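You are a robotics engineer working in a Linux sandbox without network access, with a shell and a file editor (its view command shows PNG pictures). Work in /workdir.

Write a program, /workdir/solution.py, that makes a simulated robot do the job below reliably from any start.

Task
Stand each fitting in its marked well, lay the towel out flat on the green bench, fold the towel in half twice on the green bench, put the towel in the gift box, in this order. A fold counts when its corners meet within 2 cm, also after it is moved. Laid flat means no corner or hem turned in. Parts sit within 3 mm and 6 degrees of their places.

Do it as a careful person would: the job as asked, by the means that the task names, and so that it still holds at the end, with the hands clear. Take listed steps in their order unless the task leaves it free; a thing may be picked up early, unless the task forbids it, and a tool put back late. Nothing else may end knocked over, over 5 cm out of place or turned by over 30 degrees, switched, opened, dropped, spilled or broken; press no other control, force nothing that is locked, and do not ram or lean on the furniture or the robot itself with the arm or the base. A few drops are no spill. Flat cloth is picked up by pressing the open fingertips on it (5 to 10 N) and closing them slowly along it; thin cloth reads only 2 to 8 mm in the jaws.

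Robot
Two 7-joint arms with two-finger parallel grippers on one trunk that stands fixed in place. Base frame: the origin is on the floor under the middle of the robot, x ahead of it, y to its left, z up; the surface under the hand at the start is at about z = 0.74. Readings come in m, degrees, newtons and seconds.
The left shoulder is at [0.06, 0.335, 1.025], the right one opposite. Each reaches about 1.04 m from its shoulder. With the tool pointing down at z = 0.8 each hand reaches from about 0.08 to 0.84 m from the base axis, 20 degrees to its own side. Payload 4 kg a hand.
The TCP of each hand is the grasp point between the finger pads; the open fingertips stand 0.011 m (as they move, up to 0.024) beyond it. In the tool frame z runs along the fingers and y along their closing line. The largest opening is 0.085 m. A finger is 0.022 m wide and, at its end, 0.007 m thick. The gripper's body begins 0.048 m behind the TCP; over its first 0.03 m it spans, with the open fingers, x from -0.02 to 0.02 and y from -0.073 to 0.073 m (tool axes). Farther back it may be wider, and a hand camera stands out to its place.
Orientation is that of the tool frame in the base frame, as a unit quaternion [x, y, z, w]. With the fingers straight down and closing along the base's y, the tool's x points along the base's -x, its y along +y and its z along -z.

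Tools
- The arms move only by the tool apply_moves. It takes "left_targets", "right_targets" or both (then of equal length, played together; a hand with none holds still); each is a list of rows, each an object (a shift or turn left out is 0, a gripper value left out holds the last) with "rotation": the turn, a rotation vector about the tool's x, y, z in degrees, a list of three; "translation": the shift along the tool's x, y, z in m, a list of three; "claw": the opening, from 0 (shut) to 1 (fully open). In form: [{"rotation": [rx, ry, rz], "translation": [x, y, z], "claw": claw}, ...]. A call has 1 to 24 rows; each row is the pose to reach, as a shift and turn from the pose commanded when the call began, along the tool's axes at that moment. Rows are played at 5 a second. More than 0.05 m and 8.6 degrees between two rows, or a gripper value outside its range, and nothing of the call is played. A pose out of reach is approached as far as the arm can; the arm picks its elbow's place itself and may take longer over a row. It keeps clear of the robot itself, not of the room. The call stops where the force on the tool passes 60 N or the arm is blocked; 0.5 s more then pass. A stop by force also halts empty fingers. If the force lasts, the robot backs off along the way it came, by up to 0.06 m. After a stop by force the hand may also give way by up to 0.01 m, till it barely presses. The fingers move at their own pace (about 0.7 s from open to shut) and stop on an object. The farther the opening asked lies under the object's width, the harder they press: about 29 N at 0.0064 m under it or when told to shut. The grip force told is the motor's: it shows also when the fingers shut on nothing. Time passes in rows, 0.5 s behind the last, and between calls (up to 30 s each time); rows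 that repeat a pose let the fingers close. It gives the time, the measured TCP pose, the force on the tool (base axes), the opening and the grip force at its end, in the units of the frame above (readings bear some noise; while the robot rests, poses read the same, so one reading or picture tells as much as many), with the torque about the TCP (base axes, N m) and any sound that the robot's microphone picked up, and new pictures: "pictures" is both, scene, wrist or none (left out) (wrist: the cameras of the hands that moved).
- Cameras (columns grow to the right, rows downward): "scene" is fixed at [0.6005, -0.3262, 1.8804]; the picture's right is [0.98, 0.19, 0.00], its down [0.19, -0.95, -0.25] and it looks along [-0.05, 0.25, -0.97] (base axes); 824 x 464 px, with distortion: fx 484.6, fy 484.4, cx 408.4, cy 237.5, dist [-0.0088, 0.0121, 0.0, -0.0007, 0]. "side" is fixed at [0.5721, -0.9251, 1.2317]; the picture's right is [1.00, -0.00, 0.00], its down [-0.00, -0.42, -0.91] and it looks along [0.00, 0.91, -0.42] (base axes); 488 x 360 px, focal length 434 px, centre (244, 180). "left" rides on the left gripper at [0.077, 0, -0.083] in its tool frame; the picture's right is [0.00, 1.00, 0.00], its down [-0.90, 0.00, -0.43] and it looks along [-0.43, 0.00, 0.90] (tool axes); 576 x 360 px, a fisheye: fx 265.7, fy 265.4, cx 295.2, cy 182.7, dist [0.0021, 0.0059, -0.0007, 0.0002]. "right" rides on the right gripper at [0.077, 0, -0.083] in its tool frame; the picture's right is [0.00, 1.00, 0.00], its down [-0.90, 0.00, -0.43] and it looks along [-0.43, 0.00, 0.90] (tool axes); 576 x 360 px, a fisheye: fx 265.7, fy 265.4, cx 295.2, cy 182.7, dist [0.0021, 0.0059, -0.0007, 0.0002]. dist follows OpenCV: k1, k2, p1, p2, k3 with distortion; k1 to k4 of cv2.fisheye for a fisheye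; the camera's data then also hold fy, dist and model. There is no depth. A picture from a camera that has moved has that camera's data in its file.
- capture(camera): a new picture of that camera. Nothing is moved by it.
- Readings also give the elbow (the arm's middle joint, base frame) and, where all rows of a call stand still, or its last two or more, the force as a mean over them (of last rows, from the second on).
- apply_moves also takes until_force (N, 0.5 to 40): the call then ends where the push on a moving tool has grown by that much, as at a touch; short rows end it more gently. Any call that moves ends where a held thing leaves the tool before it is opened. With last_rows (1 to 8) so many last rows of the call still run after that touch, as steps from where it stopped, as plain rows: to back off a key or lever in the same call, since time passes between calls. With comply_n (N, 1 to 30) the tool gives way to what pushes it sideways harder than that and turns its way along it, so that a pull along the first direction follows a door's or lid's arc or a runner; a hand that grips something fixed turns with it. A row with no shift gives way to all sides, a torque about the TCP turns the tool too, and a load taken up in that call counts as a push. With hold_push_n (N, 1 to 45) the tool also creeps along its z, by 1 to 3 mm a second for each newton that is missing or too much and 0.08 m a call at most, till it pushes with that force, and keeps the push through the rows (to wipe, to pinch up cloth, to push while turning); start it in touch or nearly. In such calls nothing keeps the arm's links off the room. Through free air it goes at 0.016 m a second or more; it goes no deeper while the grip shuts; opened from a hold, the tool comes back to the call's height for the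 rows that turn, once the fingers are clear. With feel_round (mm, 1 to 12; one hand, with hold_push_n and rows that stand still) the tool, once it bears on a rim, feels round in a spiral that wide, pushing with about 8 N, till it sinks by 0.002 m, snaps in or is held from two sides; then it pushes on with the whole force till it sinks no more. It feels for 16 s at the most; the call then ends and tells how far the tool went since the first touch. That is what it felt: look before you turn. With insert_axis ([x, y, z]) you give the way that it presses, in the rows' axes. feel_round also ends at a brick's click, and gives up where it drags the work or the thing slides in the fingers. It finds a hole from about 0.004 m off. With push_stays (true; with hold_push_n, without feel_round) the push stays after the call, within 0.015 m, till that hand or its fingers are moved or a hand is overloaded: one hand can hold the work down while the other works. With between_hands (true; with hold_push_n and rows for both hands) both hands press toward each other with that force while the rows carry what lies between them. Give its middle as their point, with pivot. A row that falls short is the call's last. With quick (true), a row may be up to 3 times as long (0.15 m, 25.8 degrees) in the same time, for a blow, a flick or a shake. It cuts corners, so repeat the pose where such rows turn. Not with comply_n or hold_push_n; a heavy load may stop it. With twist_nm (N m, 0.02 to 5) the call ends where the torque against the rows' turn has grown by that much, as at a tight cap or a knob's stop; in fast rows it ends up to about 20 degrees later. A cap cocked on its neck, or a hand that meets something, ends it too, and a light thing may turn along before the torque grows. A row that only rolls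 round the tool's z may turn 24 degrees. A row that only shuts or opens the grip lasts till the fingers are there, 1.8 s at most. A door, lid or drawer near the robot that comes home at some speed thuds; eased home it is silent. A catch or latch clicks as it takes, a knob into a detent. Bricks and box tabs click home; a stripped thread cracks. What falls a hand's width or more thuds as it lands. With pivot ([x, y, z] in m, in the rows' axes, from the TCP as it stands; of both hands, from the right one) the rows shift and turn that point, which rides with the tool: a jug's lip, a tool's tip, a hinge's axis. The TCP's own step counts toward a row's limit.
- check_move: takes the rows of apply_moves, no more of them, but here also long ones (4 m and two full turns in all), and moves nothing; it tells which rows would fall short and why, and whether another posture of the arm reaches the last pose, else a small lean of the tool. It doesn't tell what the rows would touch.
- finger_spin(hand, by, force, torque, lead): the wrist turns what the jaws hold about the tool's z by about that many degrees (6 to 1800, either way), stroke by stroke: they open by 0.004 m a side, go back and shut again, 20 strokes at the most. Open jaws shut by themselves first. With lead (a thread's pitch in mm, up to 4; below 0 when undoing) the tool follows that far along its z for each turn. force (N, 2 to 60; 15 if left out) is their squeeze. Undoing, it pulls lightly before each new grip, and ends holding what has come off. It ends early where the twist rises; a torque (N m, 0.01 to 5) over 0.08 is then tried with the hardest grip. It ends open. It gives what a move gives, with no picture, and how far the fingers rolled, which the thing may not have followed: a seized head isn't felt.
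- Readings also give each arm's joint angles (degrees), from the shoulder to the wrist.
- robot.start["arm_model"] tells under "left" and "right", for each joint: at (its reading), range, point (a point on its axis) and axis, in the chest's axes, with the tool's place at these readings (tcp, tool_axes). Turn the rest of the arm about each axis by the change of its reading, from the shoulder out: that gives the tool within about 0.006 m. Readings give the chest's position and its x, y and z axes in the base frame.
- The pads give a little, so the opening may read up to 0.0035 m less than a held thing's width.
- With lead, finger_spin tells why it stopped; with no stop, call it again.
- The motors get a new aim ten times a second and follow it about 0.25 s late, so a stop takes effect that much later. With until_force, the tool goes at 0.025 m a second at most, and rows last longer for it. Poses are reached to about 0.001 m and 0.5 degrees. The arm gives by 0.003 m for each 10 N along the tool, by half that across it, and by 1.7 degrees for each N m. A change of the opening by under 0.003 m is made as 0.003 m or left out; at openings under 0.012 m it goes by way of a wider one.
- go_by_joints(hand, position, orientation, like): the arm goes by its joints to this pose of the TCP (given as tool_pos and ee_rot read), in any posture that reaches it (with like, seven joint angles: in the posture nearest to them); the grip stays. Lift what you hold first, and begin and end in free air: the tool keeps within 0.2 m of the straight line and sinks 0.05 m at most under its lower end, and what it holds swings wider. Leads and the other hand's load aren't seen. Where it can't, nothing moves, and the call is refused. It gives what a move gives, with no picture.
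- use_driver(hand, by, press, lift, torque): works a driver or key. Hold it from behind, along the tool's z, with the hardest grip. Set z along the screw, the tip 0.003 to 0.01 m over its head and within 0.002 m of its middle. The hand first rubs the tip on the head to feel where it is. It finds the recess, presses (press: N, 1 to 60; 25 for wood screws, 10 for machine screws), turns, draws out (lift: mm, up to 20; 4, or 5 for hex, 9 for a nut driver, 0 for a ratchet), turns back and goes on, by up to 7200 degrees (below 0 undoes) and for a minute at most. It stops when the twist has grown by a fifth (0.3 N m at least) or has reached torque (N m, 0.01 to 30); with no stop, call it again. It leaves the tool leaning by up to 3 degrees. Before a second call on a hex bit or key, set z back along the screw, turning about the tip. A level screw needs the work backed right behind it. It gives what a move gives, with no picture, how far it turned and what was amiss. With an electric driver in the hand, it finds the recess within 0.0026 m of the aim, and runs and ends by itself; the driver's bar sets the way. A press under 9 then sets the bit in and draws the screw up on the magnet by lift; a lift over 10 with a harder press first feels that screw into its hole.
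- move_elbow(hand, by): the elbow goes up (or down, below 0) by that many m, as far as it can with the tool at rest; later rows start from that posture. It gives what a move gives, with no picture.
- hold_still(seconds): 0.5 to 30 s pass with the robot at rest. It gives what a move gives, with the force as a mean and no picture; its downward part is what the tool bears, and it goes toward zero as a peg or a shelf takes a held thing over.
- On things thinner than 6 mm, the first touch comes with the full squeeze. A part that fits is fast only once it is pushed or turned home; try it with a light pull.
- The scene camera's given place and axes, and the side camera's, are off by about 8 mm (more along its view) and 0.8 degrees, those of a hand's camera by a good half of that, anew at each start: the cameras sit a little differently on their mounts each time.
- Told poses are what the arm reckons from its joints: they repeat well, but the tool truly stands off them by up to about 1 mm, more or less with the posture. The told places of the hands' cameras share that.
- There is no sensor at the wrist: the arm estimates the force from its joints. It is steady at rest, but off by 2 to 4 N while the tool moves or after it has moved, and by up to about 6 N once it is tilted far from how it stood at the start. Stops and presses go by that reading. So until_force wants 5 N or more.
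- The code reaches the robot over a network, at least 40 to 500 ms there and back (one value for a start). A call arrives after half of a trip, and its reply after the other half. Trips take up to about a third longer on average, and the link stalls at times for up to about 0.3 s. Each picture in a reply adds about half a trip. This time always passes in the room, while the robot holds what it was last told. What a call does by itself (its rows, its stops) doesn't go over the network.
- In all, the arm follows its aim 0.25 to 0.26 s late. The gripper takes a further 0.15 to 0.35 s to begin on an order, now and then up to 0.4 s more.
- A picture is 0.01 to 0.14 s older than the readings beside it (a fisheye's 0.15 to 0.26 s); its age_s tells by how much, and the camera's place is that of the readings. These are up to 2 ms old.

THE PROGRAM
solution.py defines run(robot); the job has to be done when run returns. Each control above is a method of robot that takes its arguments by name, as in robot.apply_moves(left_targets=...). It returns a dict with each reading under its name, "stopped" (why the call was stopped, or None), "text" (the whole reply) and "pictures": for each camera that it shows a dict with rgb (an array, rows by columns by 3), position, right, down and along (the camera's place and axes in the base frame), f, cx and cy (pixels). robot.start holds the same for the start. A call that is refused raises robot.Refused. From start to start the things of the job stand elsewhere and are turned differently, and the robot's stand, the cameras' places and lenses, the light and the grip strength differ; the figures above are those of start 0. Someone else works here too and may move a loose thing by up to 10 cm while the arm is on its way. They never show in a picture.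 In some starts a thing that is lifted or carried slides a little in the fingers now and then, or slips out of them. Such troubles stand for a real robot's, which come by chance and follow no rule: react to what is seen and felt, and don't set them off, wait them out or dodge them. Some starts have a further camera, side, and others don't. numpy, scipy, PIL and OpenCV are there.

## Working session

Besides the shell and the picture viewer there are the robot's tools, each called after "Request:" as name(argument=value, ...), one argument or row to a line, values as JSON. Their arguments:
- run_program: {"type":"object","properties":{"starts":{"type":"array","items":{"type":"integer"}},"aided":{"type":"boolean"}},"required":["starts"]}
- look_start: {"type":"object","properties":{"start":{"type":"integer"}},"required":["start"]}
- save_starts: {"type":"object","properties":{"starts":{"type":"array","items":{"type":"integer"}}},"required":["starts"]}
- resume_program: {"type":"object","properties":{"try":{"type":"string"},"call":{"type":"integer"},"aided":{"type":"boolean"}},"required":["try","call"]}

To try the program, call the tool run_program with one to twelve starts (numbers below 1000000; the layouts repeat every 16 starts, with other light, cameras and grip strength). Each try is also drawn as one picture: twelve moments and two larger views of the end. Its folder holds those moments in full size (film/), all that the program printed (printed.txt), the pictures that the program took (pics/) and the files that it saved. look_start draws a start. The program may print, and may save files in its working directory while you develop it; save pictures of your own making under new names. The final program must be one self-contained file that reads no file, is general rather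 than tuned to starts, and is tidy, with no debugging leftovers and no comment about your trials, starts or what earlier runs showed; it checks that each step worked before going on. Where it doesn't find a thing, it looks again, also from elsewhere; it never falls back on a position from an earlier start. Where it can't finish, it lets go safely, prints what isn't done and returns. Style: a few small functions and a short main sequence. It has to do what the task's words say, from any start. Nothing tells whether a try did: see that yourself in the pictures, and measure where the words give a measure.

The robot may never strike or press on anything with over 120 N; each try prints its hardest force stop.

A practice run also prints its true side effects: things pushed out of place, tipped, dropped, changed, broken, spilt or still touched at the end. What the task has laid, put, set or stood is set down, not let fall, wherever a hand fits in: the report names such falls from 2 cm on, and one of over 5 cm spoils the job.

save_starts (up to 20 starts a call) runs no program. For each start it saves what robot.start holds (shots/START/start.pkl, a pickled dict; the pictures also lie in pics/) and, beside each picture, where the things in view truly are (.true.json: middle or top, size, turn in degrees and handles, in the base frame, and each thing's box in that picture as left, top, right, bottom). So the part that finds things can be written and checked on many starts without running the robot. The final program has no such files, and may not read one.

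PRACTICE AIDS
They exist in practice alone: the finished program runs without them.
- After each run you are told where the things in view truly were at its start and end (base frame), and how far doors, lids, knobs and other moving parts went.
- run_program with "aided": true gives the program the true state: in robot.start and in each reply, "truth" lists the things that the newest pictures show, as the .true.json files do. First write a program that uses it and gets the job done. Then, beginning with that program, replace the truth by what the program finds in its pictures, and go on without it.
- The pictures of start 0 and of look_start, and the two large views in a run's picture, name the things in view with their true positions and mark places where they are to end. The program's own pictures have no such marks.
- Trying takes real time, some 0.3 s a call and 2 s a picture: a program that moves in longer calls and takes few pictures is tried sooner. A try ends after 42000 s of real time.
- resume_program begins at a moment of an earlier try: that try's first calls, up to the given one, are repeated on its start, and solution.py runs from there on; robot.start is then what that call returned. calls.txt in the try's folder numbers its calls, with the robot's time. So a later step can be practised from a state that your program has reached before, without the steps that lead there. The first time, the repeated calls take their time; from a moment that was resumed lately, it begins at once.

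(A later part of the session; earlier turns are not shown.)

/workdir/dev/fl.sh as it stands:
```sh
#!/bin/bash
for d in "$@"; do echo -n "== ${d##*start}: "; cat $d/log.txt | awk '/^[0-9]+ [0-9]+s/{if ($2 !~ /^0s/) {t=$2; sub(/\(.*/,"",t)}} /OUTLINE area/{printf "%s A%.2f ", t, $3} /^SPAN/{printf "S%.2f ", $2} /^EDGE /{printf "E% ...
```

View /tmp/o.png

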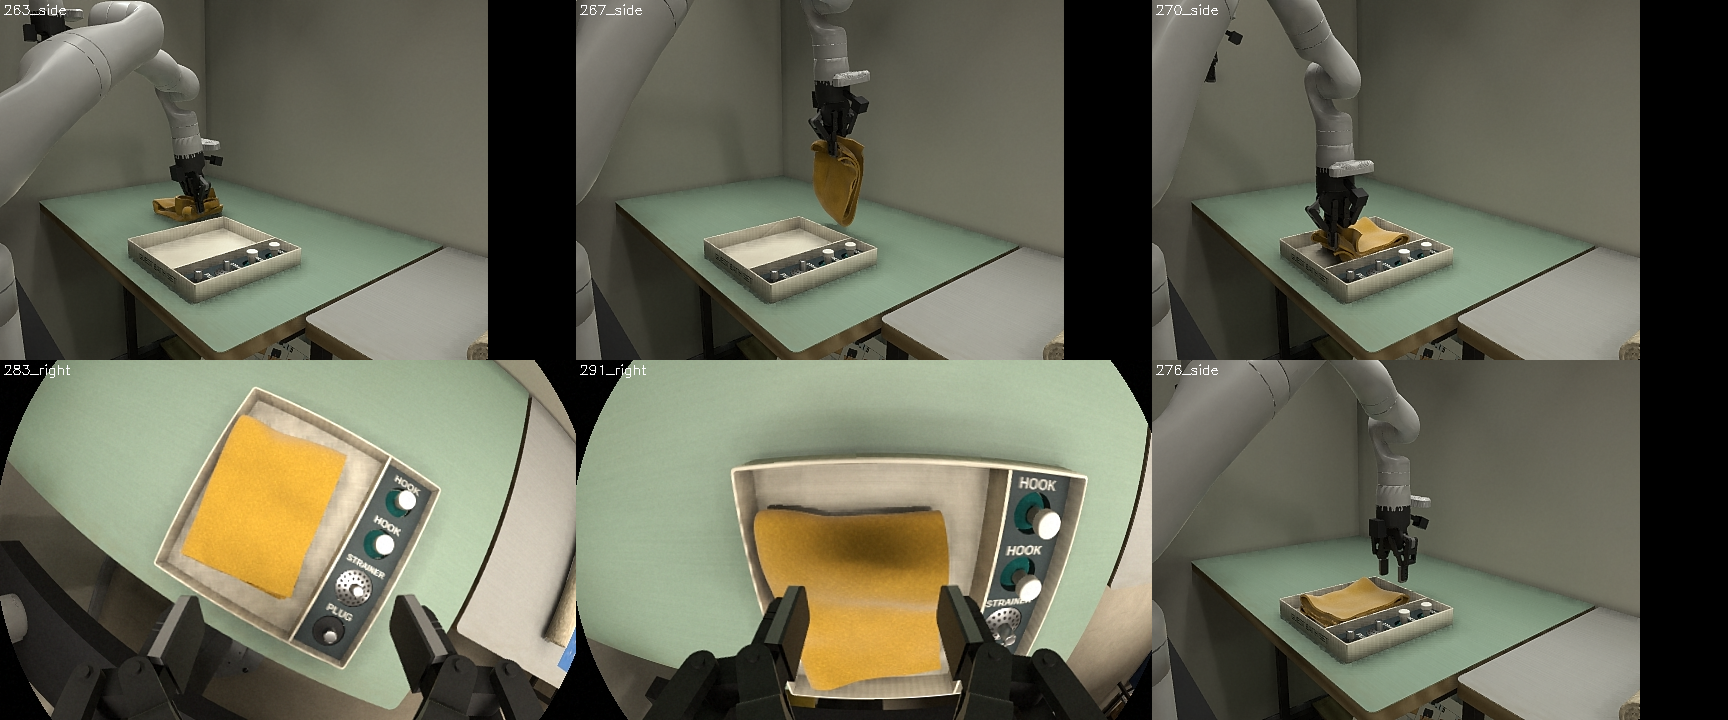

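```bash
cd /workdir/runs; for s in 57 60 61 62; do echo == $s; awk '/^STATE fold2/{p=1} p' 021_start$s/log.txt | grep -v ' snap<' | grep -E 'pinch<scoop|carry<lay|box_towel|OUTLINE|BOX|  T ' | uniq | cut -c1-170; done
```

```text
== 57
BOX [ 0.4435 -0.1475 -0.0256] [ 0.4445 -0.1445 -0.0256]
480 905s(4) pinch<scoop R 0.5340 0.0500 0.7976 h-4 t0 r9 w80.4 F0,-2,1  
481 908s(16) pinch<scoop R 0.5346 0.0510 0.7596 h-4 t0 r9 w80.8 F-0,-1,3 !10 (right hand): the force on the tool changed by as much as 
      T [[.593 .019 .749] [.599 .027 .743] [.595 .035 .769] [.595 .025 .762]] 0.27 0.782
482 912s(40) pinch<scoop R 0.5385 0.0808 0.7716 h-4 t0 r19 w15.6 F-0,-4,12  
      T [[.583 .052 .758] [.589 .054 .747] [.598 .086 .805] [.585 .048 .775]] 0.22 0.805
483 913s(20) pinch<scoop R 0.5378 0.0899 0.7779 h-4 t-0 r0 w14.4 F0,-1,7  
      T [[.584 .061 .775] [.59 .059 .764] [.594 .118 .806] [.583 .06 .792]] 0.21 0.806
      T [[.584 .061 .775] [.59 .06 .764] [.594 .119 .806] [.583 .06 .792]] 0.21 0.806
      T [[.584 .061 .775] [.59 .06 .764] [.594 .119 .805] [.583 .06 .792]] 0.21 0.805
486 919s(91) carry<lay R 0.6089 -0.1068 0.9590 h-90 t0 r-1 w13.7 F-1,-0,-0  
      T [[.585 -.153 .955] [.586 -.166 .937] [.651 -.161 .978] [.586 -.16 .965]] 0.07 0.983
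      T [[.585 -.153 .955] [.586 -.166 .937] [.652 -.161 .977] [.586 -.16 .965]] 0.07 0.983
      T [[.585 -.153 .954] [.586 -.166 .937] [.652 -.16 .977] [.586 -.16 .965]] 0.07 0.983
489 924s(67) carry<lay R 0.4063 -0.1066 0.7862 h-90 t0 r0 w13.7 F2,-1,4  
      T [[.38 -.151 .78] [.379 -.165 .767] [.442 -.162 .809] [.379 -.156 .791]] 0.21 0.812
492 926s(24) box_towel<fold_and_box R 0.3811 -0.1073 0.7856 h-90 t0 r0 w65.5 F1,-0,0  
      T [[.348 -.165 .75] [.365 -.174 .747] [.363 -.177 .773] [.349 -.172 .757]] 0.26 0.778
493 927s(4) lift<box_towel R 0.3804 -0.1074 0.8751 h-90 t0 r0 w65.5 F1,-1,-0  
495 932s(3) square_up<box_towel R 0.5474 -0.1111 0.8157 h-0 t-0 r0 w59.5 F1,-1,1  
498 935s(15) square_up<box_towel R 0.5483 -0.1104 0.7739 h-0 t0 r0 w60.0 F1,-0,6  
      T [[.349 -.165 .75] [.365 -.174 .747] [.364 -.178 .773] [.35 -.173 .757]] 0.26 0.778
499 939s(67) square_up<box_towel R 0.5205 -0.1111 0.7717 h-0 t-0 r-0 w60.4 F-3,0,7  
      T [[.325 -.164 .75] [.341 -.174 .747] [.34 -.177 .773] [.326 -.171 .757]] 0.25 0.775
BOX [ 0.4435 -0.1475 -0.0256] [ 0.4445 -0.1445 -0.0256]
OUTLINE area 0.269 c [ 0.426  -0.1034] ang -88 size [0.1427 0.1982] [([0.324, -0.17], 84, 0), ([0.53, -0.17], 89, 1), ([0.521, -0.029], 88, 1), ([0.326, -0.03], 85, 1)]
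      T [[.325 -.164 .749] [.335 -.172 .747] [.335 -.175 .778] [.325 -.171 .757]] 0.24 0.783
      T [[.325 -.164 .749] [.335 -.172 .747] [.335 -.175 .777] [.325 -.171 .757]] 0.26 0.777
== 60
BOX [ 0.3965 -0.1975 -0.0969] [ 0.3955 -0.1945 -0.0969]
303 530s(4) pinch<scoop R 0.6076 0.0190 0.7975 h4 t-0 r9 w80.4 F-1,2,1  
304 533s(20) pinch<scoop R 0.6072 0.0191 0.7598 h4 t-0 r9 w80.4 F-2,2,3 !10 (right hand): the force on the tool changed by as much as 
      T [[.666 -.006 .754] [.675 -.007 .743] [.669 .015 .763] [.672 .008 .757]] 0.26 0.781
305 537s(56) pinch<scoop R 0.6085 0.0496 0.7707 h4 t1 r19 w13.2 F1,-1,11  
      T [[.646 .02 .75] [.653 .012 .743] [.667 .062 .802] [.676 .031 .779]] 0.21 0.802
306 538s(23) pinch<scoop R 0.6064 0.0586 0.7763 h4 t-0 r0 w12.4 F0,1,6  
      T [[.643 .024 .762] [.645 .016 .743] [.664 .076 .804] [.674 .045 .792]] 0.21 0.811
      T [[.644 .024 .762] [.645 .016 .743] [.664 .076 .805] [.674 .045 .792]] 0.21 0.811
      T [[.643 .024 .762] [.645 .016 .743] [.664 .076 .805] [.674 .045 .792]] 0.21 0.811
309 544s(108) carry<lay R 0.5581 -0.1558 0.9604 h-90 t1 r-0 w11.6 F-1,1,-0  
      T [[.527 -.196 .953] [.51 -.192 .939] [.588 -.22 .973] [.556 -.231 .97]] 0.09 0.993
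310 545s(12) carry<lay R 0.5581 -0.1558 0.9605 h-90 t1 r-0 w11.6 F-1,1,-0  
      T [[.527 -.196 .953] [.51 -.192 .939] [.588 -.22 .974] [.556 -.231 .97]] 0.09 0.993
313 549s(64) carry<lay R 0.3575 -0.1559 0.7850 h-90 t0 r1 w11.6 F2,1,4  
      T [[.326 -.196 .775] [.315 -.197 .747] [.369 -.224 .802] [.353 -.23 .799]] 0.23 0.818
      T [[.326 -.196 .775] [.315 -.197 .747] [.368 -.224 .802] [.352 -.229 .798]] 0.22 0.818
      T [[.326 -.196 .775] [.315 -.197 .747] [.369 -.224 .802] [.353 -.23 .799]] 0.23 0.818
316 551s(23) box_towel<fold_and_box R 0.3320 -0.1566 0.7837 h-90 t-0 r0 w65.6 F1,2,-1  
      T [[.31 -.2 .752] [.307 -.221 .747] [.327 -.226 .771] [.319 -.226 .76]] 0.25 0.795
317 552s(9) lift<box_towel R 0.3320 -0.1563 0.8743 h-90 t-0 r0 w65.6 F1,1,-2  
      T [[.31 -.2 .752] [.307 -.221 .747] [.326 -.226 .771] [.319 -.226 .76]] 0.25 0.795
319 556s(3) square_up<box_towel R 0.4993 -0.1608 0.8156 h-0 t0 r-0 w60.8 F-1,2,0  
322 559s(20) square_up<box_towel R 0.4980 -0.1604 0.7737 h0 t-0 r0 w61.2 F-2,2,6  
323 563s(41) square_up<box_towel R 0.4712 -0.1618 0.7706 h0 t-0 r0 w60.8 F-5,1,8  
      T [[.287 -.201 .751] [.285 -.22 .747] [.302 -.226 .773] [.296 -.227 .762]] 0.25 0.79
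BOX [ 0.3945 -0.1975 -0.0969] [ 0.3955 -0.1945 -0.0969]
OUTLINE area 0.262 c [ 0.3803 -0.1524] ang -86 size [0.1503 0.1892] [([0.278, -0.084], 82, 1), ([0.288, -0.229], 90, 1), ([0.48, -0.22], 90, 1), ([0.466, -0.079], 102, 1)
      T [[.276 -.199 .751] [.276 -.218 .747] [.284 -.222 .78] [.279 -.224 .769]] 0.24 0.79
== 61
BOX [ 0.4437 -0.1456  0.0438] [ 0.4447 -0.1446  0.0438]
383 759s(3) pinch<scoop R 0.5351 0.0457 0.7967 h-4 t-0 r9 w79.9 F2,0,0  
384 762s(14) pinch<scoop R 0.5349 0.0468 0.7601 h-4 t0 r9 w80.5 F2,2,1 !10 (right hand): the force on the tool changed by as much as 
      T [[.591 .013 .751] [.601 .022 .747] [.595 .036 .77] [.595 .028 .756]] 0.27 0.78
385 766s(41) pinch<scoop R 0.5401 0.0769 0.7708 h-4 t1 r19 w17.5 F0,-4,13  
      T [[.579 .043 .746] [.587 .042 .747] [.599 .09 .796] [.598 .069 .794]] 0.22 0.801
386 768s(13) pinch<scoop R 0.5404 0.0870 0.7781 h-4 t-0 r0 w15.9 F5,2,8  
      T [[.581 .049 .762] [.588 .049 .763] [.596 .114 .796] [.598 .09 .803]] 0.21 0.809
389 776s(103) carry<lay R 0.6072 -0.1069 0.9560 h-90 t1 r-0 w12.7 F0,0,-2  
      T [[.579 -.154 .945] [.577 -.16 .937] [.648 -.159 .966] [.617 -.169 .975]] 0.07 0.98
      T [[.579 -.154 .945] [.577 -.16 .937] [.648 -.16 .966] [.617 -.169 .975]] 0.07 0.98
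392 781s(73) carry<lay R 0.4066 -0.1063 0.7876 h-90 t-0 r0 w12.7 F7,-1,2  
      T [[.378 -.153 .775] [.374 -.156 .768] [.448 -.155 .802] [.417 -.167 .807]] 0.21 0.815
395 783s(28) box_towel<fold_and_box R 0.3799 -0.1067 0.7862 h-90 t-0 r0 w65.1 F2,-0,-2  
      T [[.341 -.162 .75] [.357 -.173 .747] [.361 -.173 .771] [.352 -.17 .758]] 0.26 0.788
396 785s(8) lift<box_towel R 0.3802 -0.1067 0.8764 h-90 t-0 r0 w65.1 F0,-0,-2  
398 789s(4) square_up<box_towel R 0.5481 -0.1105 0.8160 h0 t-0 r0 w60.5 F2,1,-1  
401 793s(22) square_up<box_towel R 0.5485 -0.1109 0.7728 h-0 t0 r-0 w60.8 F1,-0,4  
      T [[.341 -.162 .75] [.357 -.173 .747] [.362 -.173 .771] [.352 -.17 .758]] 0.26 0.788
402 798s(75) square_up<box_towel R 0.5198 -0.1107 0.7709 h-0 t0 r0 w60.8 F-2,1,3  
      T [[.326 -.161 .749] [.334 -.172 .747] [.34 -.171 .774] [.33 -.168 .765]] 0.25 0.784
BOX [ 0.4437 -0.1476  0.0438] [ 0.4447 -0.1446  0.0438]
OUTLINE area 0.275 c [ 0.4232 -0.1015] ang 88 size [0.1464 0.1991] [([0.322, -0.174], 89, 1), ([0.527, -0.176], 85, 1), ([0.524, -0.032], 91, 1), ([0.324, -0.025], 85, 1)
      T [[.325 -.161 .748] [.33 -.171 .747] [.338 -.169 .798] [.326 -.167 .771]] 0.25 0.798
== 62
BOX [ 0.4976 -0.194   0.0645] [ 0.4946 -0.195   0.0645]
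340 641s(3) pinch<scoop R 0.6135 -0.0009 0.7969 h1 t0 r9 w79.9 F-0,-1,1  
341 644s(11) pinch<scoop R 0.6146 0.0001 0.7604 h1 t0 r9 w80.5 F-0,-1,3 !10 (right hand): the force on the tool changed by as much as 
342 648s(56) pinch<scoop R 0.6172 0.0285 0.7713 h1 t0 r19 w13.7 F1,-3,13  
      T [[.661 -.009 .743] [.661 -.005 .751] [.671 .001 .764] [.662 .048 .813]] 0.2 0.813
343 649s(25) pinch<scoop R 0.6156 0.0387 0.7775 h1 t-0 r0 w12.8 F0,-0,7  
      T [[.659 -.005 .758] [.659 .001 .765] [.671 .014 .778] [.649 .081 .807]] 0.2 0.808
      T [[.659 -.006 .758] [.659 .001 .765] [.671 .013 .779] [.649 .081 .807]] 0.2 0.808
      T [[.659 -.006 .758] [.659 .001 .766] [.671 .013 .779] [.649 .081 .807]] 0.2 0.808
346 656s(117) carry<lay R 0.6562 -0.1565 0.9596 h-90 t1 r-0 w12.1 F0,-2,0  
      T [[.614 -.195 .941] [.624 -.204 .944] [.633 -.214 .949] [.687 -.216 .981]] 0.08 0.988
347 657s(23) carry<lay R 0.6563 -0.1565 0.9595 h-90 t1 r-0 w12.1 F0,-2,0  
      T [[.614 -.195 .941] [.624 -.204 .944] [.633 -.214 .949] [.686 -.216 .98]] 0.08 0.988
      T [[.614 -.195 .941] [.624 -.204 .944] [.633 -.214 .949] [.687 -.216 .98]] 0.08 0.988
      T [[.614 -.195 .941] [.624 -.204 .944] [.633 -.214 .949] [.686 -.216 .98]] 0.08 0.988
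350 662s(78) carry<lay R 0.4565 -0.1572 0.7865 h-90 t-0 r0 w12.4 F2,-1,3  
      T [[.418 -.201 .768] [.427 -.208 .769] [.433 -.215 .777] [.505 -.192 .812]] 0.21 0.815
      T [[.418 -.201 .768] [.427 -.208 .77] [.433 -.215 .777] [.505 -.192 .812]] 0.21 0.815
353 664s(31) box_towel<fold_and_box R 0.4306 -0.1572 0.7855 h-90 t-0 r0 w65.5 F1,-1,1  
      T [[.402 -.222 .747] [.399 -.224 .754] [.402 -.227 .759] [.408 -.223 .768]] 0.25 0.781
354 666s(7) lift<box_towel R 0.4301 -0.1571 0.8747 h-90 t-0 r0 w65.5 F0,-2,1  
356 670s(3) square_up<box_towel R 0.5970 -0.1624 0.8159 h0 t0 r-0 w60.8 F0,-2,1  
359 673s(20) square_up<box_towel R 0.5981 -0.1607 0.7718 h0 t-0 r-0 w60.8 F1,-1,2  
360 678s(59) square_up<box_towel R 0.5715 -0.1616 0.7709 h0 t0 r0 w60.8 F-1,-2,-0  
      T [[.4 -.224 .747] [.397 -.225 .754] [.4 -.228 .759] [.406 -.224 .768]] 0.23 0.787
BOX [ 0.4956 -0.194   0.0645] [ 0.4946 -0.195   0.0645]
OUTLINE area 0.245 c [ 0.4855 -0.1517] ang -83 size [0.1461 0.18  ] [([0.396, -0.227], 87, 1), ([0.584, -0.214], 94, 1), ([0.563, -0.068], 96, 1), ([0.396, -0.088], 89, 1
```

```bash
cd /workdir/runs; ls -d 01[5-9]* 020*; grep -H CORNERS 01[5-9]*/log.txt 020*/log.txt | cut -c1-190
```

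```text
015_start16
015_start17
015_start18
015_start19
015_start20
015_start21
015_start22
015_start23
015_start24
015_start27
015_start30
015_start31
018_start23
019_start20
020_start20
```

```bash
cd /workdir/runs; ls; grep -rl CORNERS . --include=*.txt | head
```

```text
002_start0
003_start14
003_start2
003_start5
003_start7
004_start10
004_start14
004_start2
004_start7
005_start0
005_start1
005_start2
005_start3
005_start4
005_start5
005_start6
005_start7
006_start0
006_start10
006_start11
006_start4
006_start6
006_start9
007_start0
007_start1
007_start10
007_start12
007_start13
007_start2
007_start3
007_start4
007_start5
007_start6
007_start7
007_start9
008_start0
008_start1
008_start11
008_start13
008_start14
008_start15
008_start2
008_start3
008_start4
008_start5
008_start7
008_start8
009_start1
010_start7
011_start0
011_start10
011_start11
011_start12
011_start13
011_start2
011_start3
011_start4
011_start5
011_start6
011_start7
011_start9
012_start2
013_start2
014_start2
015_start16
015_start17
015_start18
015_start19
015_start20
015_start21
015_start22
015_start23
015_start24
015_start27
015_start30
015_start31
018_start23
019_start20
020_start20
021_start51
021_start52
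021_start53
021_start54
021_start55
021_start56
021_start57
021_start58
021_start59
021_start60
021_start61
021_start62
./014_start2/log.txt
./013_start2/log.txt
```

```bash
cd /workdir/runs; grep -H CORNERS 013*/log.txt 014*/log.txt | cut -c1-170; cat /tmp/t9.py; cat ../dev/mock.py | head -120
```

```text
013_start2/log.txt:CORNERS fold [[305, 230, 0], [318, 226, 4], [313, 226, 15], [311, 244, 24]] max 19 3d 28 [([0.345, -0.195, 0.757], -90.0)]
013_start2/log.txt:CORNERS boxed [[31, 38, 3], [17, 33, 5], [21, 34, 16], [41, 31, 26]] max 24 3d 32 [([0.345, -0.195, 0.757], -90.0)]
013_start2/log.txt:CORNERS pressed [[7, 37, 4], [2, 32, 5], [2, 34, 17], [20, 33, 40]] max 18 3d 39 [([0.345, -0.195, 0.757], -90.0)]
013_start2/log.txt:CORNERS push1 [[7, 37, 4], [2, 32, 5], [2, 34, 17], [17, 33, 37]] max 15 3d 35 [([0.345, -0.195, 0.757], -90.0)]
013_start2/log.txt:CORNERS pressed [[7, 37, 3], [2, 32, 4], [2, 33, 15], [23, 34, 55]] max 21 3d 55 [([0.345, -0.195, 0.757], -90.0)]
013_start2/log.txt:CORNERS push2 [[7, 37, 3], [2, 32, 4], [2, 33, 15], [21, 35, 56]] max 19 3d 55 [([0.345, -0.195, 0.757], -90.0)]
013_start2/log.txt:CORNERS pressed [[6, 15, 2], [2, 11, 4], [2, 8, 12], [15, 6, 54]] max 14 3d 54 [([0.345, -0.195, 0.757], -90.0)]
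013_start2/log.txt:CORNERS side [[6, 15, 2], [2, 11, 4], [2, 8, 12], [12, 1, 52]] max 15 3d 52 [([0.345, -0.195, 0.757], -90.0)]
013_start2/log.txt:CORNERS pressed [[0, 15, 2], [-4, 11, 4], [-4, 8, 11], [1, 3, 39]] max 12 3d 39 [([0.34, -0.195, 0.757], -90.0)]
013_start2/log.txt:CORNERS stroke [[1, 15, 3], [-4, 11, 4], [-3, 8, 12], [2, -1, 49]] max 16 3d 49 [([0.34, -0.195, 0.757], -90.0)]
014_start2/log.txt:CORNERS fold [[305, 231, 0], [318, 227, 4], [313, 226, 15], [312, 245, 24]] max 19 3d 29 [([0.345, -0.195, 0.757], -90.0)]
014_start2/log.txt:CORNERS boxed [[31, 36, 3], [15, 35, 5], [19, 35, 15], [38, 31, 26]] max 23 3d 31 [([0.345, -0.195, 0.757], -90.0)]
014_start2/log.txt:CORNERS behind [[31, 36, 3], [15, 35, 5], [19, 35, 15], [38, 31, 26]] max 23 3d 31 [([0.345, -0.195, 0.757], -90.0)]
014_start2/log.txt:CORNERS shove0 [[31, 36, 3], [15, 35, 5], [19, 35, 15], [38, 31, 26]] max 23 3d 31 [([0.345, -0.195, 0.757], -90.0)]
014_start2/log.txt:CORNERS shove1 [[29, 35, 3], [13, 35, 5], [17, 35, 15], [36, 30, 26]] max 24 3d 32 [([0.345, -0.195, 0.757], -90.0)]
014_start2/log.txt:CORNERS shove2 [[23, 35, 3], [6, 34, 5], [11, 34, 15], [30, 29, 26]] max 25 3d 32 [([0.345, -0.195, 0.757], -90.0)]
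014_start2/log.txt:CORNERS shove3 [[18, 34, 3], [2, 33, 4], [6, 34, 16], [25, 29, 26]] max 23 3d 32 [([0.345, -0.195, 0.757], -90.0)]
014_start2/log.txt:CORNERS shove4 [[14, 34, 3], [2, 33, 4], [2, 34, 18], [20, 29, 26]] max 19 3d 29 [([0.345, -0.195, 0.757], -90.0)]
014_start2/log.txt:CORNERS shove5 [[11, 33, 3], [2, 33, 4], [2, 33, 18], [18, 28, 25]] max 17 3d 27 [([0.345, -0.195, 0.757], -90.0)]
014_start2/log.txt:CORNERS shove6 [[1, 33, 4], [8, 32, 4], [2, 33, 17], [15, 29, 32]] max 15 3d 32 [([0.345, -0.195, 0.757], -90.0)]
014_start2/log.txt:CORNERS left alone [[8, 32, 3], [1, 33, 4], [2, 33, 17], [15, 29, 33]] max 15 3d 32 [([0.345, -0.195, 0.757], -90.0)]
014_start2/log.txt:CORNERS later [[8, 32, 3], [1, 33, 4], [2, 33, 17], [15, 29, 33]] max 15 3d 32 [([0.345, -0.195, 0.757], -90.0)]
014_start2/log.txt:CORNERS pressed [[14, 32, 3], [3, 33, 6], [6, 33, 16], [25, 28, 25]] max 23 3d 29 [([0.345, -0.195, 0.757], -90.0)]
014_start2/log.txt:CORNERS back [[14, 32, 3], [3, 33, 6], [6, 33, 16], [25, 28, 25]] max 23 3d 29 [([0.345, -0.195, 0.757], -90.0)]
014_start2/log.txt:CORNERS pressed [[8, 32, 3], [2, 33, 5], [2, 34, 18], [17, 28, 26]] max 16 3d 26 [([0.345, -0.195, 0.757], -90.0)]
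014_start2/log.txt:CORNERS push far [[8, 32, 3], [2, 33, 5], [2, 34, 18], [17, 28, 26]] max 16 3d 26 [([0.345, -0.195, 0.757], -90.0)]
014_start2/log.txt:CORNERS pressed [[8, 33, 3], [2, 33, 5], [2, 34, 17], [19, 28, 24]] max 18 3d 26 [([0.345, -0.195, 0.757], -90.0)]
014_start2/log.txt:CORNERS pat [[8, 32, 3], [2, 33, 5], [2, 34, 17], [17, 29, 26]] max 16 3d 26 [([0.345, -0.195, 0.757], -90.0)]
__name__='x'
exec(open('/tmp/t8.py').read())
CUT=1e9; SLOP=.03; OP1=.04; SHIFT=.008
Fake.middle=property(lambda s:s.grid.xy[s.mask].mean(0)); Fake.hem=lambda s,*a:1; Fake.hidden=property(lambda s:np.zeros(len(s.line),bool))
follow_box=lambda rig,site,n:(rig.park('left'),rig.look_at('right',site.box[:2],.36))
for cx,cy in [BENCHES[int(k)] for k in sys.argv[1]]:
    m,rig,site=mockrig(cx,cy); builtins.print(cx,cy); B=m.bench
    if 'h' in sys.argv[2]:
      for Ls in ([.15,.3,.36,.43],[.25,.43],[.43]):
        st={'k':0,'up':'left'}
        def hanging_tips(v,u):
            up='left' if rig.tip('left')[2]>rig.tip('right')[2] else 'right'
            if up!=st['up']: st['k']+=1; st['up']=up
            return [(v.position,rig.tip(up)+(.01,-.02,-Ls[st['k']]-.02))]
        NEXT=lambda:Fake(rect(site.middle+(.05,0),.15,.15,20),B)
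        stage('heap%s'%Ls,lambda:spread_heap(rig,site,survey_towel(rig,site),0,False))
    if 'e' in sys.argv[2]:
      for sg in (1,-1):
        g=site.middle+(.13,-.01); NEXT=lambda:Fake([g+(0,-.23*sg),g+(0,.23*sg),g+(-.21,.085*sg)][::sg],B)
        stage('W',lambda:(lambda o:spread_by_edge(rig,site,o,open_edge(o,[])))(survey_towel(rig,site)))
      for ang in (-15,15):
        NEXT=lambda:Fake(rect(site.middle,.27,.4,ang),B)
        stage('edge',lambda:(lambda o:spread_by_edge(rig,site,o,open_edge(o,[.5+ang*.01])))(survey_towel(rig,site)))
    if 'f' in sys.argv[2]:
      for dx in (-.025,0,.015,.035):
        NEXT=lambda:Fake(rect(site.middle+(dx,0),.27,.4,dx*200),B)
        stage('fold1',lambda:fold_lengthwise(rig,site,survey_towel(rig,site)))
        NEXT=lambda:Fake(rect(site.middle+(dx+.067,0),.135,.4,3),B)
        stage('fold2',lambda:fold_across(rig,site,survey_towel(rig,site)))
        NEXT=lambda:Fake(rect(site.middle+(dx+.067,-.1),.135,.2,5),B)
        stage('box',lambda:(lambda o:(box_towel(rig,site,o),is_boxed(rig,site),rig.park('right')))(survey_towel(rig,site)))
      NEXT=lambda:Fake(rect(site.box[:2]+(0,.04),.2,.135,5),B)
      stage('fetch',lambda:(survey_towel(rig,site),fetch_towel(rig,site)))
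    if 'u' in sys.argv[2]:
      rig.park('left')
      for p,w in ((np.array((cx+.2,cy-.05)),20),(np.array((cx+.2,cy-.3)),180),(np.array((cx+.05,cy-.38)),-100),(np.array((cx+.05,cy)),130)):
        stage('upright',lambda:set_upright(rig,'right','plug',p,w))
        for i in (0,3):
            h,ps=plan_carry(rig,site,'plug',p,wells_of(site.box)[i]); builtins.print('     ',h,'%.3f'%rig.arms[h].rehearse(ps)[0],ps[-1][3:5].round(),len(ps))
exec(open('/workdir/dev/off.py').read())
VERB="V" in sys.argv
class Mock:
    class Refused(Exception): pass
    def __init__(s,cx,cy,st=0):
        s.start=pickle.load(open(f'/workdir/shots/{st}/start.pkl','rb')); s.arms={h:Arm(s.start,h) for h in HANDS}
        s.q={h:np.radians(s.start[h+'_joint angles']) for h in HANDS}; s.w={h:OPEN for h in HANDS}; s.t=0; s.worst=(9,''); s.n=0
        s.bench=np.array([[cx-.3,cy-.465],[cx+.3,cy+.465]]); s.box=np.array([cx-.14,cy-.215,0])
        for a in s.arms.values(): a.walls=s.bench[1]
    def reply(s):
        r={'stopped':None,'pictures':{}}
        for h in HANDS:
            p,R,_,_=s.arms[h].forward(s.q[h]); r[h+'_tool_pos']=p; r[h+'_ee_rot']=Rotation.from_matrix(R).as_quat(); r[h+'_width']=max(s.w[h],.008); r[h+'_joint angles']=np.degrees(s.q[h])
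        return r
    def who(s):
        fr=sys._getframe(2); w=[]
        while fr: w.append(fr.f_code.co_name); fr=fr.f_back
        return '<'.join([x for x in w if x not in('move','stay','carry','<module>')][:2])
    def apply_moves(s,**kw):
        hs=[h for h in HANDS if h+'_targets' in kw]; o={h:s.arms[h].forward(s.q[h])[:2] for h in hs}; least=9; jump=0
        for i in range(len(kw[hs[0]+'_targets'])):
            for h in hs:
                r=kw[h+'_targets'][i]; p=o[h][0]+o[h][1]@r['translation']; R=o[h][1]@Rotation.from_rotvec(r['rotation'],degrees=True).as_matrix()
                if 'until_force' in kw: p[2]=max(p[2],.765)
                a=Rotation.from_matrix(R*[1,-1,-1]).as_euler('ZYX',degrees=True)*[1,-1,1]
                q=s.arms[h].solve(s.q[h],np.r_[p,a]); assert q is not None
                jump=max(jump,np.abs(q-s.q[h]).max()); s.q[h]=q; s.w[h]=r.get('claw',s.w[h]/OPEN)*OPEN
            least=min(least,*[s.arms[h].slack(s.q[h],s.arms[OTHER[h]].balls(s.q[OTHER[h]])) for h in hs]); s.t+=.2
        s.t+=.6; s.worst=min(s.worst,(least,s.who()))
        if VERB or least<0.01 or jump>.6: builtins.print('   ',s.who(),'%.3f jump%.0f'%(least,np.degrees(jump)),*[(h[0],np.degrees(s.q[h]).round().astype(int).tolist()) for h in hs])
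        return s.reply()
    def move_elbow(s,hand,by):
        a=s.arms[hand]; p,R,_,_=a.forward(s.q[hand]); pose=np.r_[p,Rotation.from_matrix(R*[1,-1,-1]).as_euler('ZYX',degrees=True)*[1,-1,1]]
        for e in np.linspace(s.q[hand][2],0,6):
            q=a.solve(s.q[hand],pose,e)
            if q is not None: s.q[hand]=q
        s.t+=2; return s.reply()
    def go_by_joints(s,hand,like,**kw):
        d=np.abs(np.radians(like)-s.q[hand]).max(); s.q[hand]=np.radians(like); s.t+=2+2*d
        if VERB: builtins.print('    JOINTS',hand,np.round(like))
        return s.reply()
import builtins
def snap(rig): pass
def mockrig(cx,cy):
    m=Mock(cx,cy); rig=Rig(m); rig.note(m.reply())
    for a in rig.arms.values(): a.walls=m.bench[1]
    rig.move({"left": pose_at((0.5, 0.22), 1.05, 0, 25), "right": pose_at((0.5, -0.18), 1.05, 0, 25)}, OPEN)
    for h in HANDS: rig.park(h)
    class V: pass
    def look(h):
        v=V(); p=rig.pose(h); v.position=p[:3]+axes_of(p)@CAMERA; return v
    rig.look=look
    return m,rig,Site(m.bench,m.box)
BENCHES=[(.485,.02),(.485,.12),(.56,.07),(.635,.02),(.635,.12)]
```

```bash
cd /workdir/runs; ../dev/fl.sh 021_*; ../dev/fl.sh 015_*
```

```text
bash: ../dev/fl.sh: Permission denied
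bash: ../dev/fl.sh: Permission denied
```

```bash
cd /workdir/runs; bash ../dev/fl.sh 021_*; cat /tmp/c1.py
```

```text
== 51: [the plug didn't get into its] [that isn't the plug] [the plug didn't get into its] [that isn't the plug] [the plug wasn't picked up] [the plug wasn't picked up] [the plug wasn't picked up] [the plug wasn't picked up] [that isn't the plug] [the plug wasn't picked up] [the plug wasn't picked up] [the plug wasn't picked up] [the plug wasn't picked up] [the plug wasn't picked up] [the plug wasn't picked up] [the plug wasn't picked up] FAILED the plug isn't in its well 418s
== 52: <fit 96> 188s A0.20 tip [the hanging corner wasn't ca] 263s A0.16 tip S0.14 S0.25 S0.37 S0.37 453s A0.46 tip c EF(0.27) 511s A0.76 tip S0.35 S0.37 616s A0.55 c c EF(0.30) 674s A1.00 <flat 384> 719s A0.51 <fold1 409> 751s A0.27 <fold2 430> 805s A0.27 RESULT True 818s
== 53: [the plug didn't get into its] [that isn't the plug] <fit 113> 278s A0.23 tip S0.45 362s A0.46 c [the pinch took no cloth] 394s A0.46 tip S0.43 484s A0.41 c tip EF(0.28) 556s A0.84 c c ET(0.24) 625s A0.95 c c EF(0.31) 699s A0.99 <flat 296> 755s A0.51 <fold1 321> 796s A0.26 <fold2 342> 867s A0.27 RESULT True 884s
== 54: <fit 96> 188s A0.20 tip S0.28 S0.37 306s A0.47 c [the pinch took no cloth] 331s A0.50 tip S0.42 400s A0.56 c c EF(0.27) 463s A0.92 c c EF(0.30) 520s A0.96 c c ET(0.26) 577s A0.86 c c EF(0.26) 630s A0.83 c c ET(0.23) 688s A0.84 c c EF(0.25) 742s A0.83 tip S0.40 S0.37 858s A0.59 FAILED the towel isn't flat 858s
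== 55: [that isn't the plug] [that isn't the plug] [that isn't the plug] <fit 109> 217s A0.20 tip S0.45 288s A0.56 c tip EF(0.29) 347s A0.94 c c ET(0.31) 403s A1.00 <flat 207> 447s A0.51 <fold1 231> 478s A0.26 <fold2 253> 530s A0.26 RESULT True 545s
== 56: [the plug didn't get into its] [that isn't the plug] [that isn't the plug] <fit 123> 258s A0.22 tip S0.44 335s A0.46 c c EF(0.28) 392s A0.62 tip S0.35 S0.32 S0.29 S0.31 614s A0.60 c c EF(0.31) [the towel left a hand] 659s A0.21 tip S0.20 S0.35 S0.34 829s A0.57 FAILED the towel isn't flat 829s
== 57: [the strainer didn't get into] <fit 121> 241s A0.19 tip S0.21 S0.36 S0.36 411s A0.54 tip S0.29 S0.34 S0.25 S0.40 619s A0.59 tip c EF(0.32) 686s A0.89 c c ET(0.31) 746s A0.97 c c EF(0.31) 814s A1.00 <flat 428> 859s A0.51 <fold1 452> 893s A0.27 <fold2 474> 948s A0.27 RESULT True 962s
== 58: [the hook didn't get into its] <fit 141> 289s A0.23 tip S0.16 S0.25 S0.33 S0.39 519s A0.36 tip S0.32 S0.35 648s A0.50 c [the pinch took no cloth] 679s A0.51 tip S0.34 S0.28 [the hanging corner wasn't ca] 861s A0.24 FAILED the towel isn't flat 861s
== 59: [that isn't the plug] [that isn't the plug] [the plug didn't get into its] [that isn't the plug] [the plug didn't get into its] [that isn't the plug] [the plug didn't get into its] [that isn't the plug] [that isn't the plug] <fit 176> 366s A0.22 tip S0.44 437s A0.46 tip [the hanging corner wasn't ca] 547s A0.21 tip S0.32 S0.36 657s A0.52 tip c EF(0.29) 720s A0.83 tip c EF(0.29) 786s A0.81 FAILED the towel isn't flat 786s
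== 60: <fit 92> 178s A0.18 tip S0.21 S0.36 S0.38 329s A0.60 c c EF(0.31) 393s A0.98 c c ET(0.32) 449s A0.98 <flat 252> 487s A0.49 <fold1 276> 518s A0.26 <fold2 297> 573s A0.26 RESULT True 586s
== 61: <fit 91> 196s A0.19 tip S0.26 S0.23 S0.23 S0.26 425s A0.34 tip S0.28 S0.34 S0.38 589s A0.63 c c EF(0.31) 658s A0.98 <flat 331> 709s A0.51 <fold1 356> 747s A0.27 <fold2 378> 808s A0.28 RESULT True 822s
== 62: [that isn't the plug] [that isn't the plug] <fit 104> 217s A0.20 tip S0.19 S0.31 S0.41 379s A0.58 c tip EF(0.31) 438s A0.95 c c ET(0.31) 496s A0.96 c c ET(0.30) 554s A0.99 <flat 289> 596s A0.50 <fold1 313> 628s A0.26 <fold2 334> 687s A0.24 RESULT True 701s
exec(open('/workdir/dev/off.py').read())
ims=[]
for d in sys.argv[1:]:
    L=open(d+'/log.txt').read().splitlines(); last=[]; S=pickle.load(open(d+'/fit.pkl','rb')); b=S['bench']; st=int(d.split('start')[-1])
    g=Grid((b[0,0],b[1,1]-.6),(b[0,0]+.52,b[1,1]),.0024)
    for l in L:
        if 'PIC' in l and 'look' in l: last.append(int(l.split()[0]))
        if l.startswith("OUTLINE area") and .3<float(l.split()[2])<.995 and not 'flat' in ''.join(x for x in L[:L.index(l)] if x.startswith('STATE')):
            V=[load(glob.glob(d+'/v/%03d_*t.png'%n)[0],S['fix']['left']) for n in last[-2:]]; o=Outline(V,b)
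            im=up(V[0].colours(g.xy,CLOTH_Z)*1.15); cv2.putText(im,'%d:%d'%(st,last[-1]),(3,14),0,.5,(255,255,255),1)
            px=lambda p:tuple(int(x) for x in (np.array(im.shape[:2])-1-(p-g.low)/g.cell)[::-1])
            for c in o.corners(): cv2.circle(im,px(c.point),4,(0,160,0) if c.clean else (0,0,255),1)
            for a,c in itertools.combinations(o.corners(),2):
                line=c.point-a.point
                if .33<norm(line)<.425 and abs(line[1])>.24:
                    h=o.hem(a.point,c.point); cv2.putText(im,'%d'%(h*100),px(a.point+line*.5),0,.5,(255,0,0),2 if h>.7 else 1); cv2.line(im,px(a.point+line*.25),px(a.point+line*.4),(255,0,0),1)
            ims.append(im)
cols=8; h,w=np.min([i.shape[:2] for i in ims],0); M=np.zeros((h*((len(ims)+cols-1)//cols),w*cols,3),np.uint8)
for k,i in enumerate(ims): M[k//cols*h:k//cols*h+h,k%cols*w:k%cols*w+w]=i[:h,:w]
cv2.imwrite('/tmp/o.png',M)
```

```bash
cd /workdir/runs; sed -n 25,75p 021_start51/log.txt | cut -c1-150; cat /tmp/t8.py; cat ../dev/off.py
```

```text
score 0.71
20 52s(8) travel<look_at R 0.3532 -0.2835 0.8525 h99 t25 r-0 w85.3 F-1,0,1  
21 55s(7) go_by_joints<set_posture R 0.3535 -0.2839 0.8520 h99 t25 r-0 w85.3 F-2,1,-0  
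22 56s(4) look<look_at R 0.3536 -0.2839 0.8521 h99 t25 r-0 w85.3 F-2,1,-0  PIC
score 0.62
bench [ 0.178 -0.408  0.798  0.544] box [ 0.3463 -0.1455 -0.312 ] fix {'left': array([-0.0033, -0.0003,  0.0143, -0.0011, -0.0023, -0.0018]), 'right':
23 61s(15) travel<look_at R 0.5713 -0.1838 0.9920 h16 t25 r0 w85.3 F-1,0,-1  
24 62s(4) look<look_at R 0.5708 -0.1840 0.9915 h16 t25 r0 w85.3 F-1,-0,-0  PIC
KNOWN plug [array([ 0.5457, -0.2429]), array([ 0.5769, -0.0196])]
25 66s(10) travel<pick_fitting R 0.5315 -0.2474 0.8076 h11 t35 r-0 w85.3 F-0,0,0  
26 75s(27) go_by_joints<set_posture R 0.5303 -0.2459 0.8076 h11 t35 r-0 w85.3 F-0,-1,-1  
27 75s(5) look<pick_fitting R 0.5304 -0.2458 0.8078 h11 t35 r-0 w85.3 F-0,-1,-1  PIC
28 77s(6) grip_head<pick_fitting R 0.5363 -0.2444 0.8118 h10 t35 r0 w42.1 F0,-0,0  
29 79s(6) grip_head<pick_fitting R 0.5362 -0.2442 0.7822 h11 t35 r-0 w42.1 F0,-1,1  
30 80s(2) grip_head<pick_fitting R 0.5362 -0.2442 0.7821 h11 t35 r-0 w42.1 F0,-1,1  
31 82s(7) grip_head<pick_fitting R 0.5362 -0.2442 0.7822 h11 t35 r-0 w15.7 F0,-1,1  
32 83s(6) pick_fitting<stand_fitting R 0.5357 -0.2454 0.8278 h11 t35 r-0 w15.7 F0,-0,-1  
33 88s(21) stand_fitting<stand_fittings R 0.2795 -0.2907 0.8275 h116 t35 r-0 w15.7 F-1,0,-0  
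34 89s(5) look<stand_fitting R 0.2794 -0.2909 0.8275 h116 t35 r-0 w15.7 F-1,0,-0  PIC
well None
35 90s(3) lift<stand_fitting R 0.2794 -0.2910 0.8275 h116 t35 r-0 w15.7 F-1,0,-0  
36 95s(22) stand_fitting<stand_fittings R 0.5362 -0.2440 0.8110 h11 t35 r0 w15.7 F-0,0,-1  
37 96s(4) stand_fitting<stand_fittings R 0.5367 -0.2438 0.7932 h11 t35 r0 w15.7 F0,-1,-0  
38 98s(8) stand_fitting<stand_fittings R 0.5364 -0.2451 0.7824 h11 t35 r-0 w15.7 F0,-2,4  
39 100s(6) let_go<stand_fitting R 0.5363 -0.2451 0.7824 h11 t35 r-0 w24.3 F0,-0,0  
40 101s(4) lift<let_go R 0.5361 -0.2452 0.8406 h11 t35 r-0 w24.3 F-0,1,-0  
41 104s(10) travel<look_at R 0.3014 -0.1758 0.9917 h33 t25 r0 w84.8 F-0,1,1  
42 105s(7) look<look_at R 0.3008 -0.1749 0.9919 h33 t25 r0 w84.8 F-0,1,0  PIC
score 0.52
BOX [  0.265   -0.1759 -12.312 ] [ 0.3463 -0.1455 -0.312 ]
MISHAP the plug didn't get into its well
43 108s(7) travel<look_at R 0.4019 -0.3167 0.9917 h3 t25 r0 w84.8 F-1,0,-1  
44 108s(5) look<look_at R 0.4016 -0.3163 0.9921 h3 t25 r-0 w84.8 F-1,0,-0  PIC
KNOWN plug [array([ 0.5449, -0.248 ]), array([ 0.5735, -0.027 ])]
45 111s(8) travel<park R 0.4153 -0.3602 1.0728 h-0 t10 r0 w84.8 F0,1,0  
46 114s(10) travel<pick_fitting L 0.5605 -0.0199 0.8090 h-35 t35 r0 w85.3 F-3,-1,-1  
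47 115s(4) look<pick_fitting L 0.5607 -0.0189 0.8089 h-35 t35 r-0 w85.3 F-3,-0,-1  PIC
HEAD plug strainer 0.5259692 [ 0.5769 -0.0176] None
MISHAP that isn't the plug
48 118s(8) travel<look_at L 0.4971 0.1819 0.9918 h-20 t25 r-0 w85.3 F-2,-1,-0  
49 119s(4) look<look_at L 0.4973 0.1817 0.9917 h-20 t25 r-0 w85.3 F-2,-1,-0  PIC
KNOWN plug [array([ 0.5447, -0.2361]), array([ 0.576 , -0.0168])]
50 121s(6) travel<park L 0.3391 0.3592 1.1024 h0 t0 r-0 w85.3 F-2,-1,-1  
51 126s(17) travel<pick_fitting L 0.5358 -0.2236 0.8064 h-50 t35 r0 w85.3 F-4,-0,-0  
52 127s(5) look<pick_fitting L 0.5358 -0.2238 0.8071 h-50 t35 r0 w85.3 F-4,0,-0  PIC
53 129s(6) grip_head<pick_fitting L 0.5396 -0.2378 0.8124 h-49 t35 r-0 w42.4 F-4,-2,-2  
54 131s(7) grip_head<pick_fitting L 0.5398 -0.2380 0.7811 h-50 t35 r0 w42.4 F-2,-1,-1  
55 132s(3) grip_head<pick_fitting L 0.5411 -0.2385 0.7828 h-49 t35 r-0 w42.4 F-3,0,-2  
56 134s(7) grip_head<pick_fitting L 0.5400 -0.2394 0.7826 h-49 t35 r-0 w15.9 F-3,1,-1  
57 135s(6) pick_fitting<stand_fitting L 0.5389 -0.2376 0.8278 h-50 t35 r0 w15.9 F-4,-1,-0  
58 139s(16) stand_fitting<stand_fittings L 0.1849 -0.3334 0.8296 h-77 t35 r-0 w15.9 F-3,-2,-2  
exec(open('/workdir/dev/mock.py').read())
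def print(*a): pass
def show(*a): pass
class Fake(Outline):
    def __init__(s,pts,bench):
        s.grid=Grid(bench[0]-.02,bench[1],.0015); m=np.zeros(s.grid.xy.shape[:2],np.uint8)
        cv2.fillPoly(m,[np.round((np.array(pts)-s.grid.low)/s.grid.cell).astype(np.int32)[:,::-1]],1); s.mask=m>0; s.area=s.mask.sum()*s.grid.cell**2; s.bare=np.ones_like(s.mask); s.line=s.trace()
def rect(c,a,b,ang=0): return c+np.array([[-a,-b],[a,-b],[a,b],[-a,b]])/2@along(np.array([ang,ang+90]))
import traceback
_scan=scan
def scan(rig,hand,site,centre,distance=.42):
    for sh in (0,-.3*distance): rig.look_at(hand,centre+(sh,0),distance)
    return NEXT()
def stage(name,f):
    m.worst=(9,''); t=m.t
    try: f()
    except Mishap as e: builtins.print('  MISHAP',name,e,[f.name for f in traceback.extract_tb(e.__traceback__)][2:]); recover(rig,site)
    builtins.print('  ',name,'t %.0f'%(m.t-t),'%.3f %s'%m.worst)
if __name__=='__main__':
  for cx,cy in BENCHES:
    m,rig,site=mockrig(cx,cy); builtins.print(cx,cy); B=m.bench
    for L in (.17,.27,.36,.46):
        hanging_tips=lambda v,u: [(v.position,rig.tip('left')+(.01,-.02,-L-.02))]
        def NEXT():
            g=rig.tip('right')[:2]; return Fake([g,g+(0,.45),g+.37*along(124)],B)
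        stage('heap%.2f'%L,lambda:(survey_towel(rig,site),spread_heap(rig,site,Fake(rect(site.middle+(.05,0),.15,.15,20),B),0)))
    for ang in (-15,15):
        NEXT=lambda:Fake(rect(site.middle,.27,.4,ang)+np.array([[0,1],[0,0],[0,0],[0,-1]])*ang*.0007,B)
        stage('edge',lambda:spread_by_edge(rig,site,*long_edge(survey_towel(rig,site))))
    NEXT=lambda:Fake(rect(site.middle,.27,.4,5),B)
    stage('fold1',lambda:fold_lengthwise(rig,site,survey_towel(rig,site)))
    NEXT=lambda:Fake(rect(site.middle+(.06,-.11),.4,.135,3),B)
    stage('fold2',lambda:fold_across(rig,site,survey_towel(rig,site)))
    NEXT=lambda:Fake(rect(site.middle-(.02,.11),.2,.135,5),B)
    stage('box',lambda:(lambda o:(box_towel(rig,site,o),rig.park('left'),scan(rig,'right',site,site.box[:2],.33),rig.park('right')))(survey_towel(rig,site)))
import json, glob, pickle, sys, os, time
for f in sorted(glob.glob('/workdir/dev/p[0-9]_*.py')): exec(compile(open(f).read(), f, 'exec'))
np.set_printoptions(precision=4, suppress=True, linewidth=200)
def load(f, fix=np.zeros(6)):
    p = json.load(open(f[:-4] + '.json')); p['rgb'] = cv2.imread(f)[:, :, ::-1].copy(); p['position'] = np.array(p['position'])
    Rc = np.array([p['right'], p['down'], p['along']]).T
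    s, c = np.sin(np.radians(25.45)), np.cos(np.radians(25.45))
    M = np.array([[0, 1, 0], [-c, 0, -s], [-s, 0, c]]).T
    R = Rc @ M.T; a = Rotation.from_matrix(R * [1, -1, -1]).as_euler('ZYX', degrees=True)
    return View('left' if 'left' in f else 'right', p, np.r_[p['position'] - R @ CAMERA, a[0], -a[1], a[2]], fix)
def truth(st):
    T = {}
    for c in ('scene', 'left', 'right', 'side'):
        try: ts = json.load(open(f'/workdir/shots/{st%16}/pics/000_{c}.true.json'))['things']
        except FileNotFoundError: continue
        for t in ts:
            k = t['name'] + ('_top' if 'top' in t else ''); p = tuple(t.get('centre', t.get('top'))[:2])
            if p not in T.setdefault(k, []): T[k].append(p)
    return {k: np.array(v) for k, v in T.items()}
def up(img): return np.ascontiguousarray(np.clip(img, 0, 255).astype(np.uint8)[::-1, ::-1, ::-1])
```

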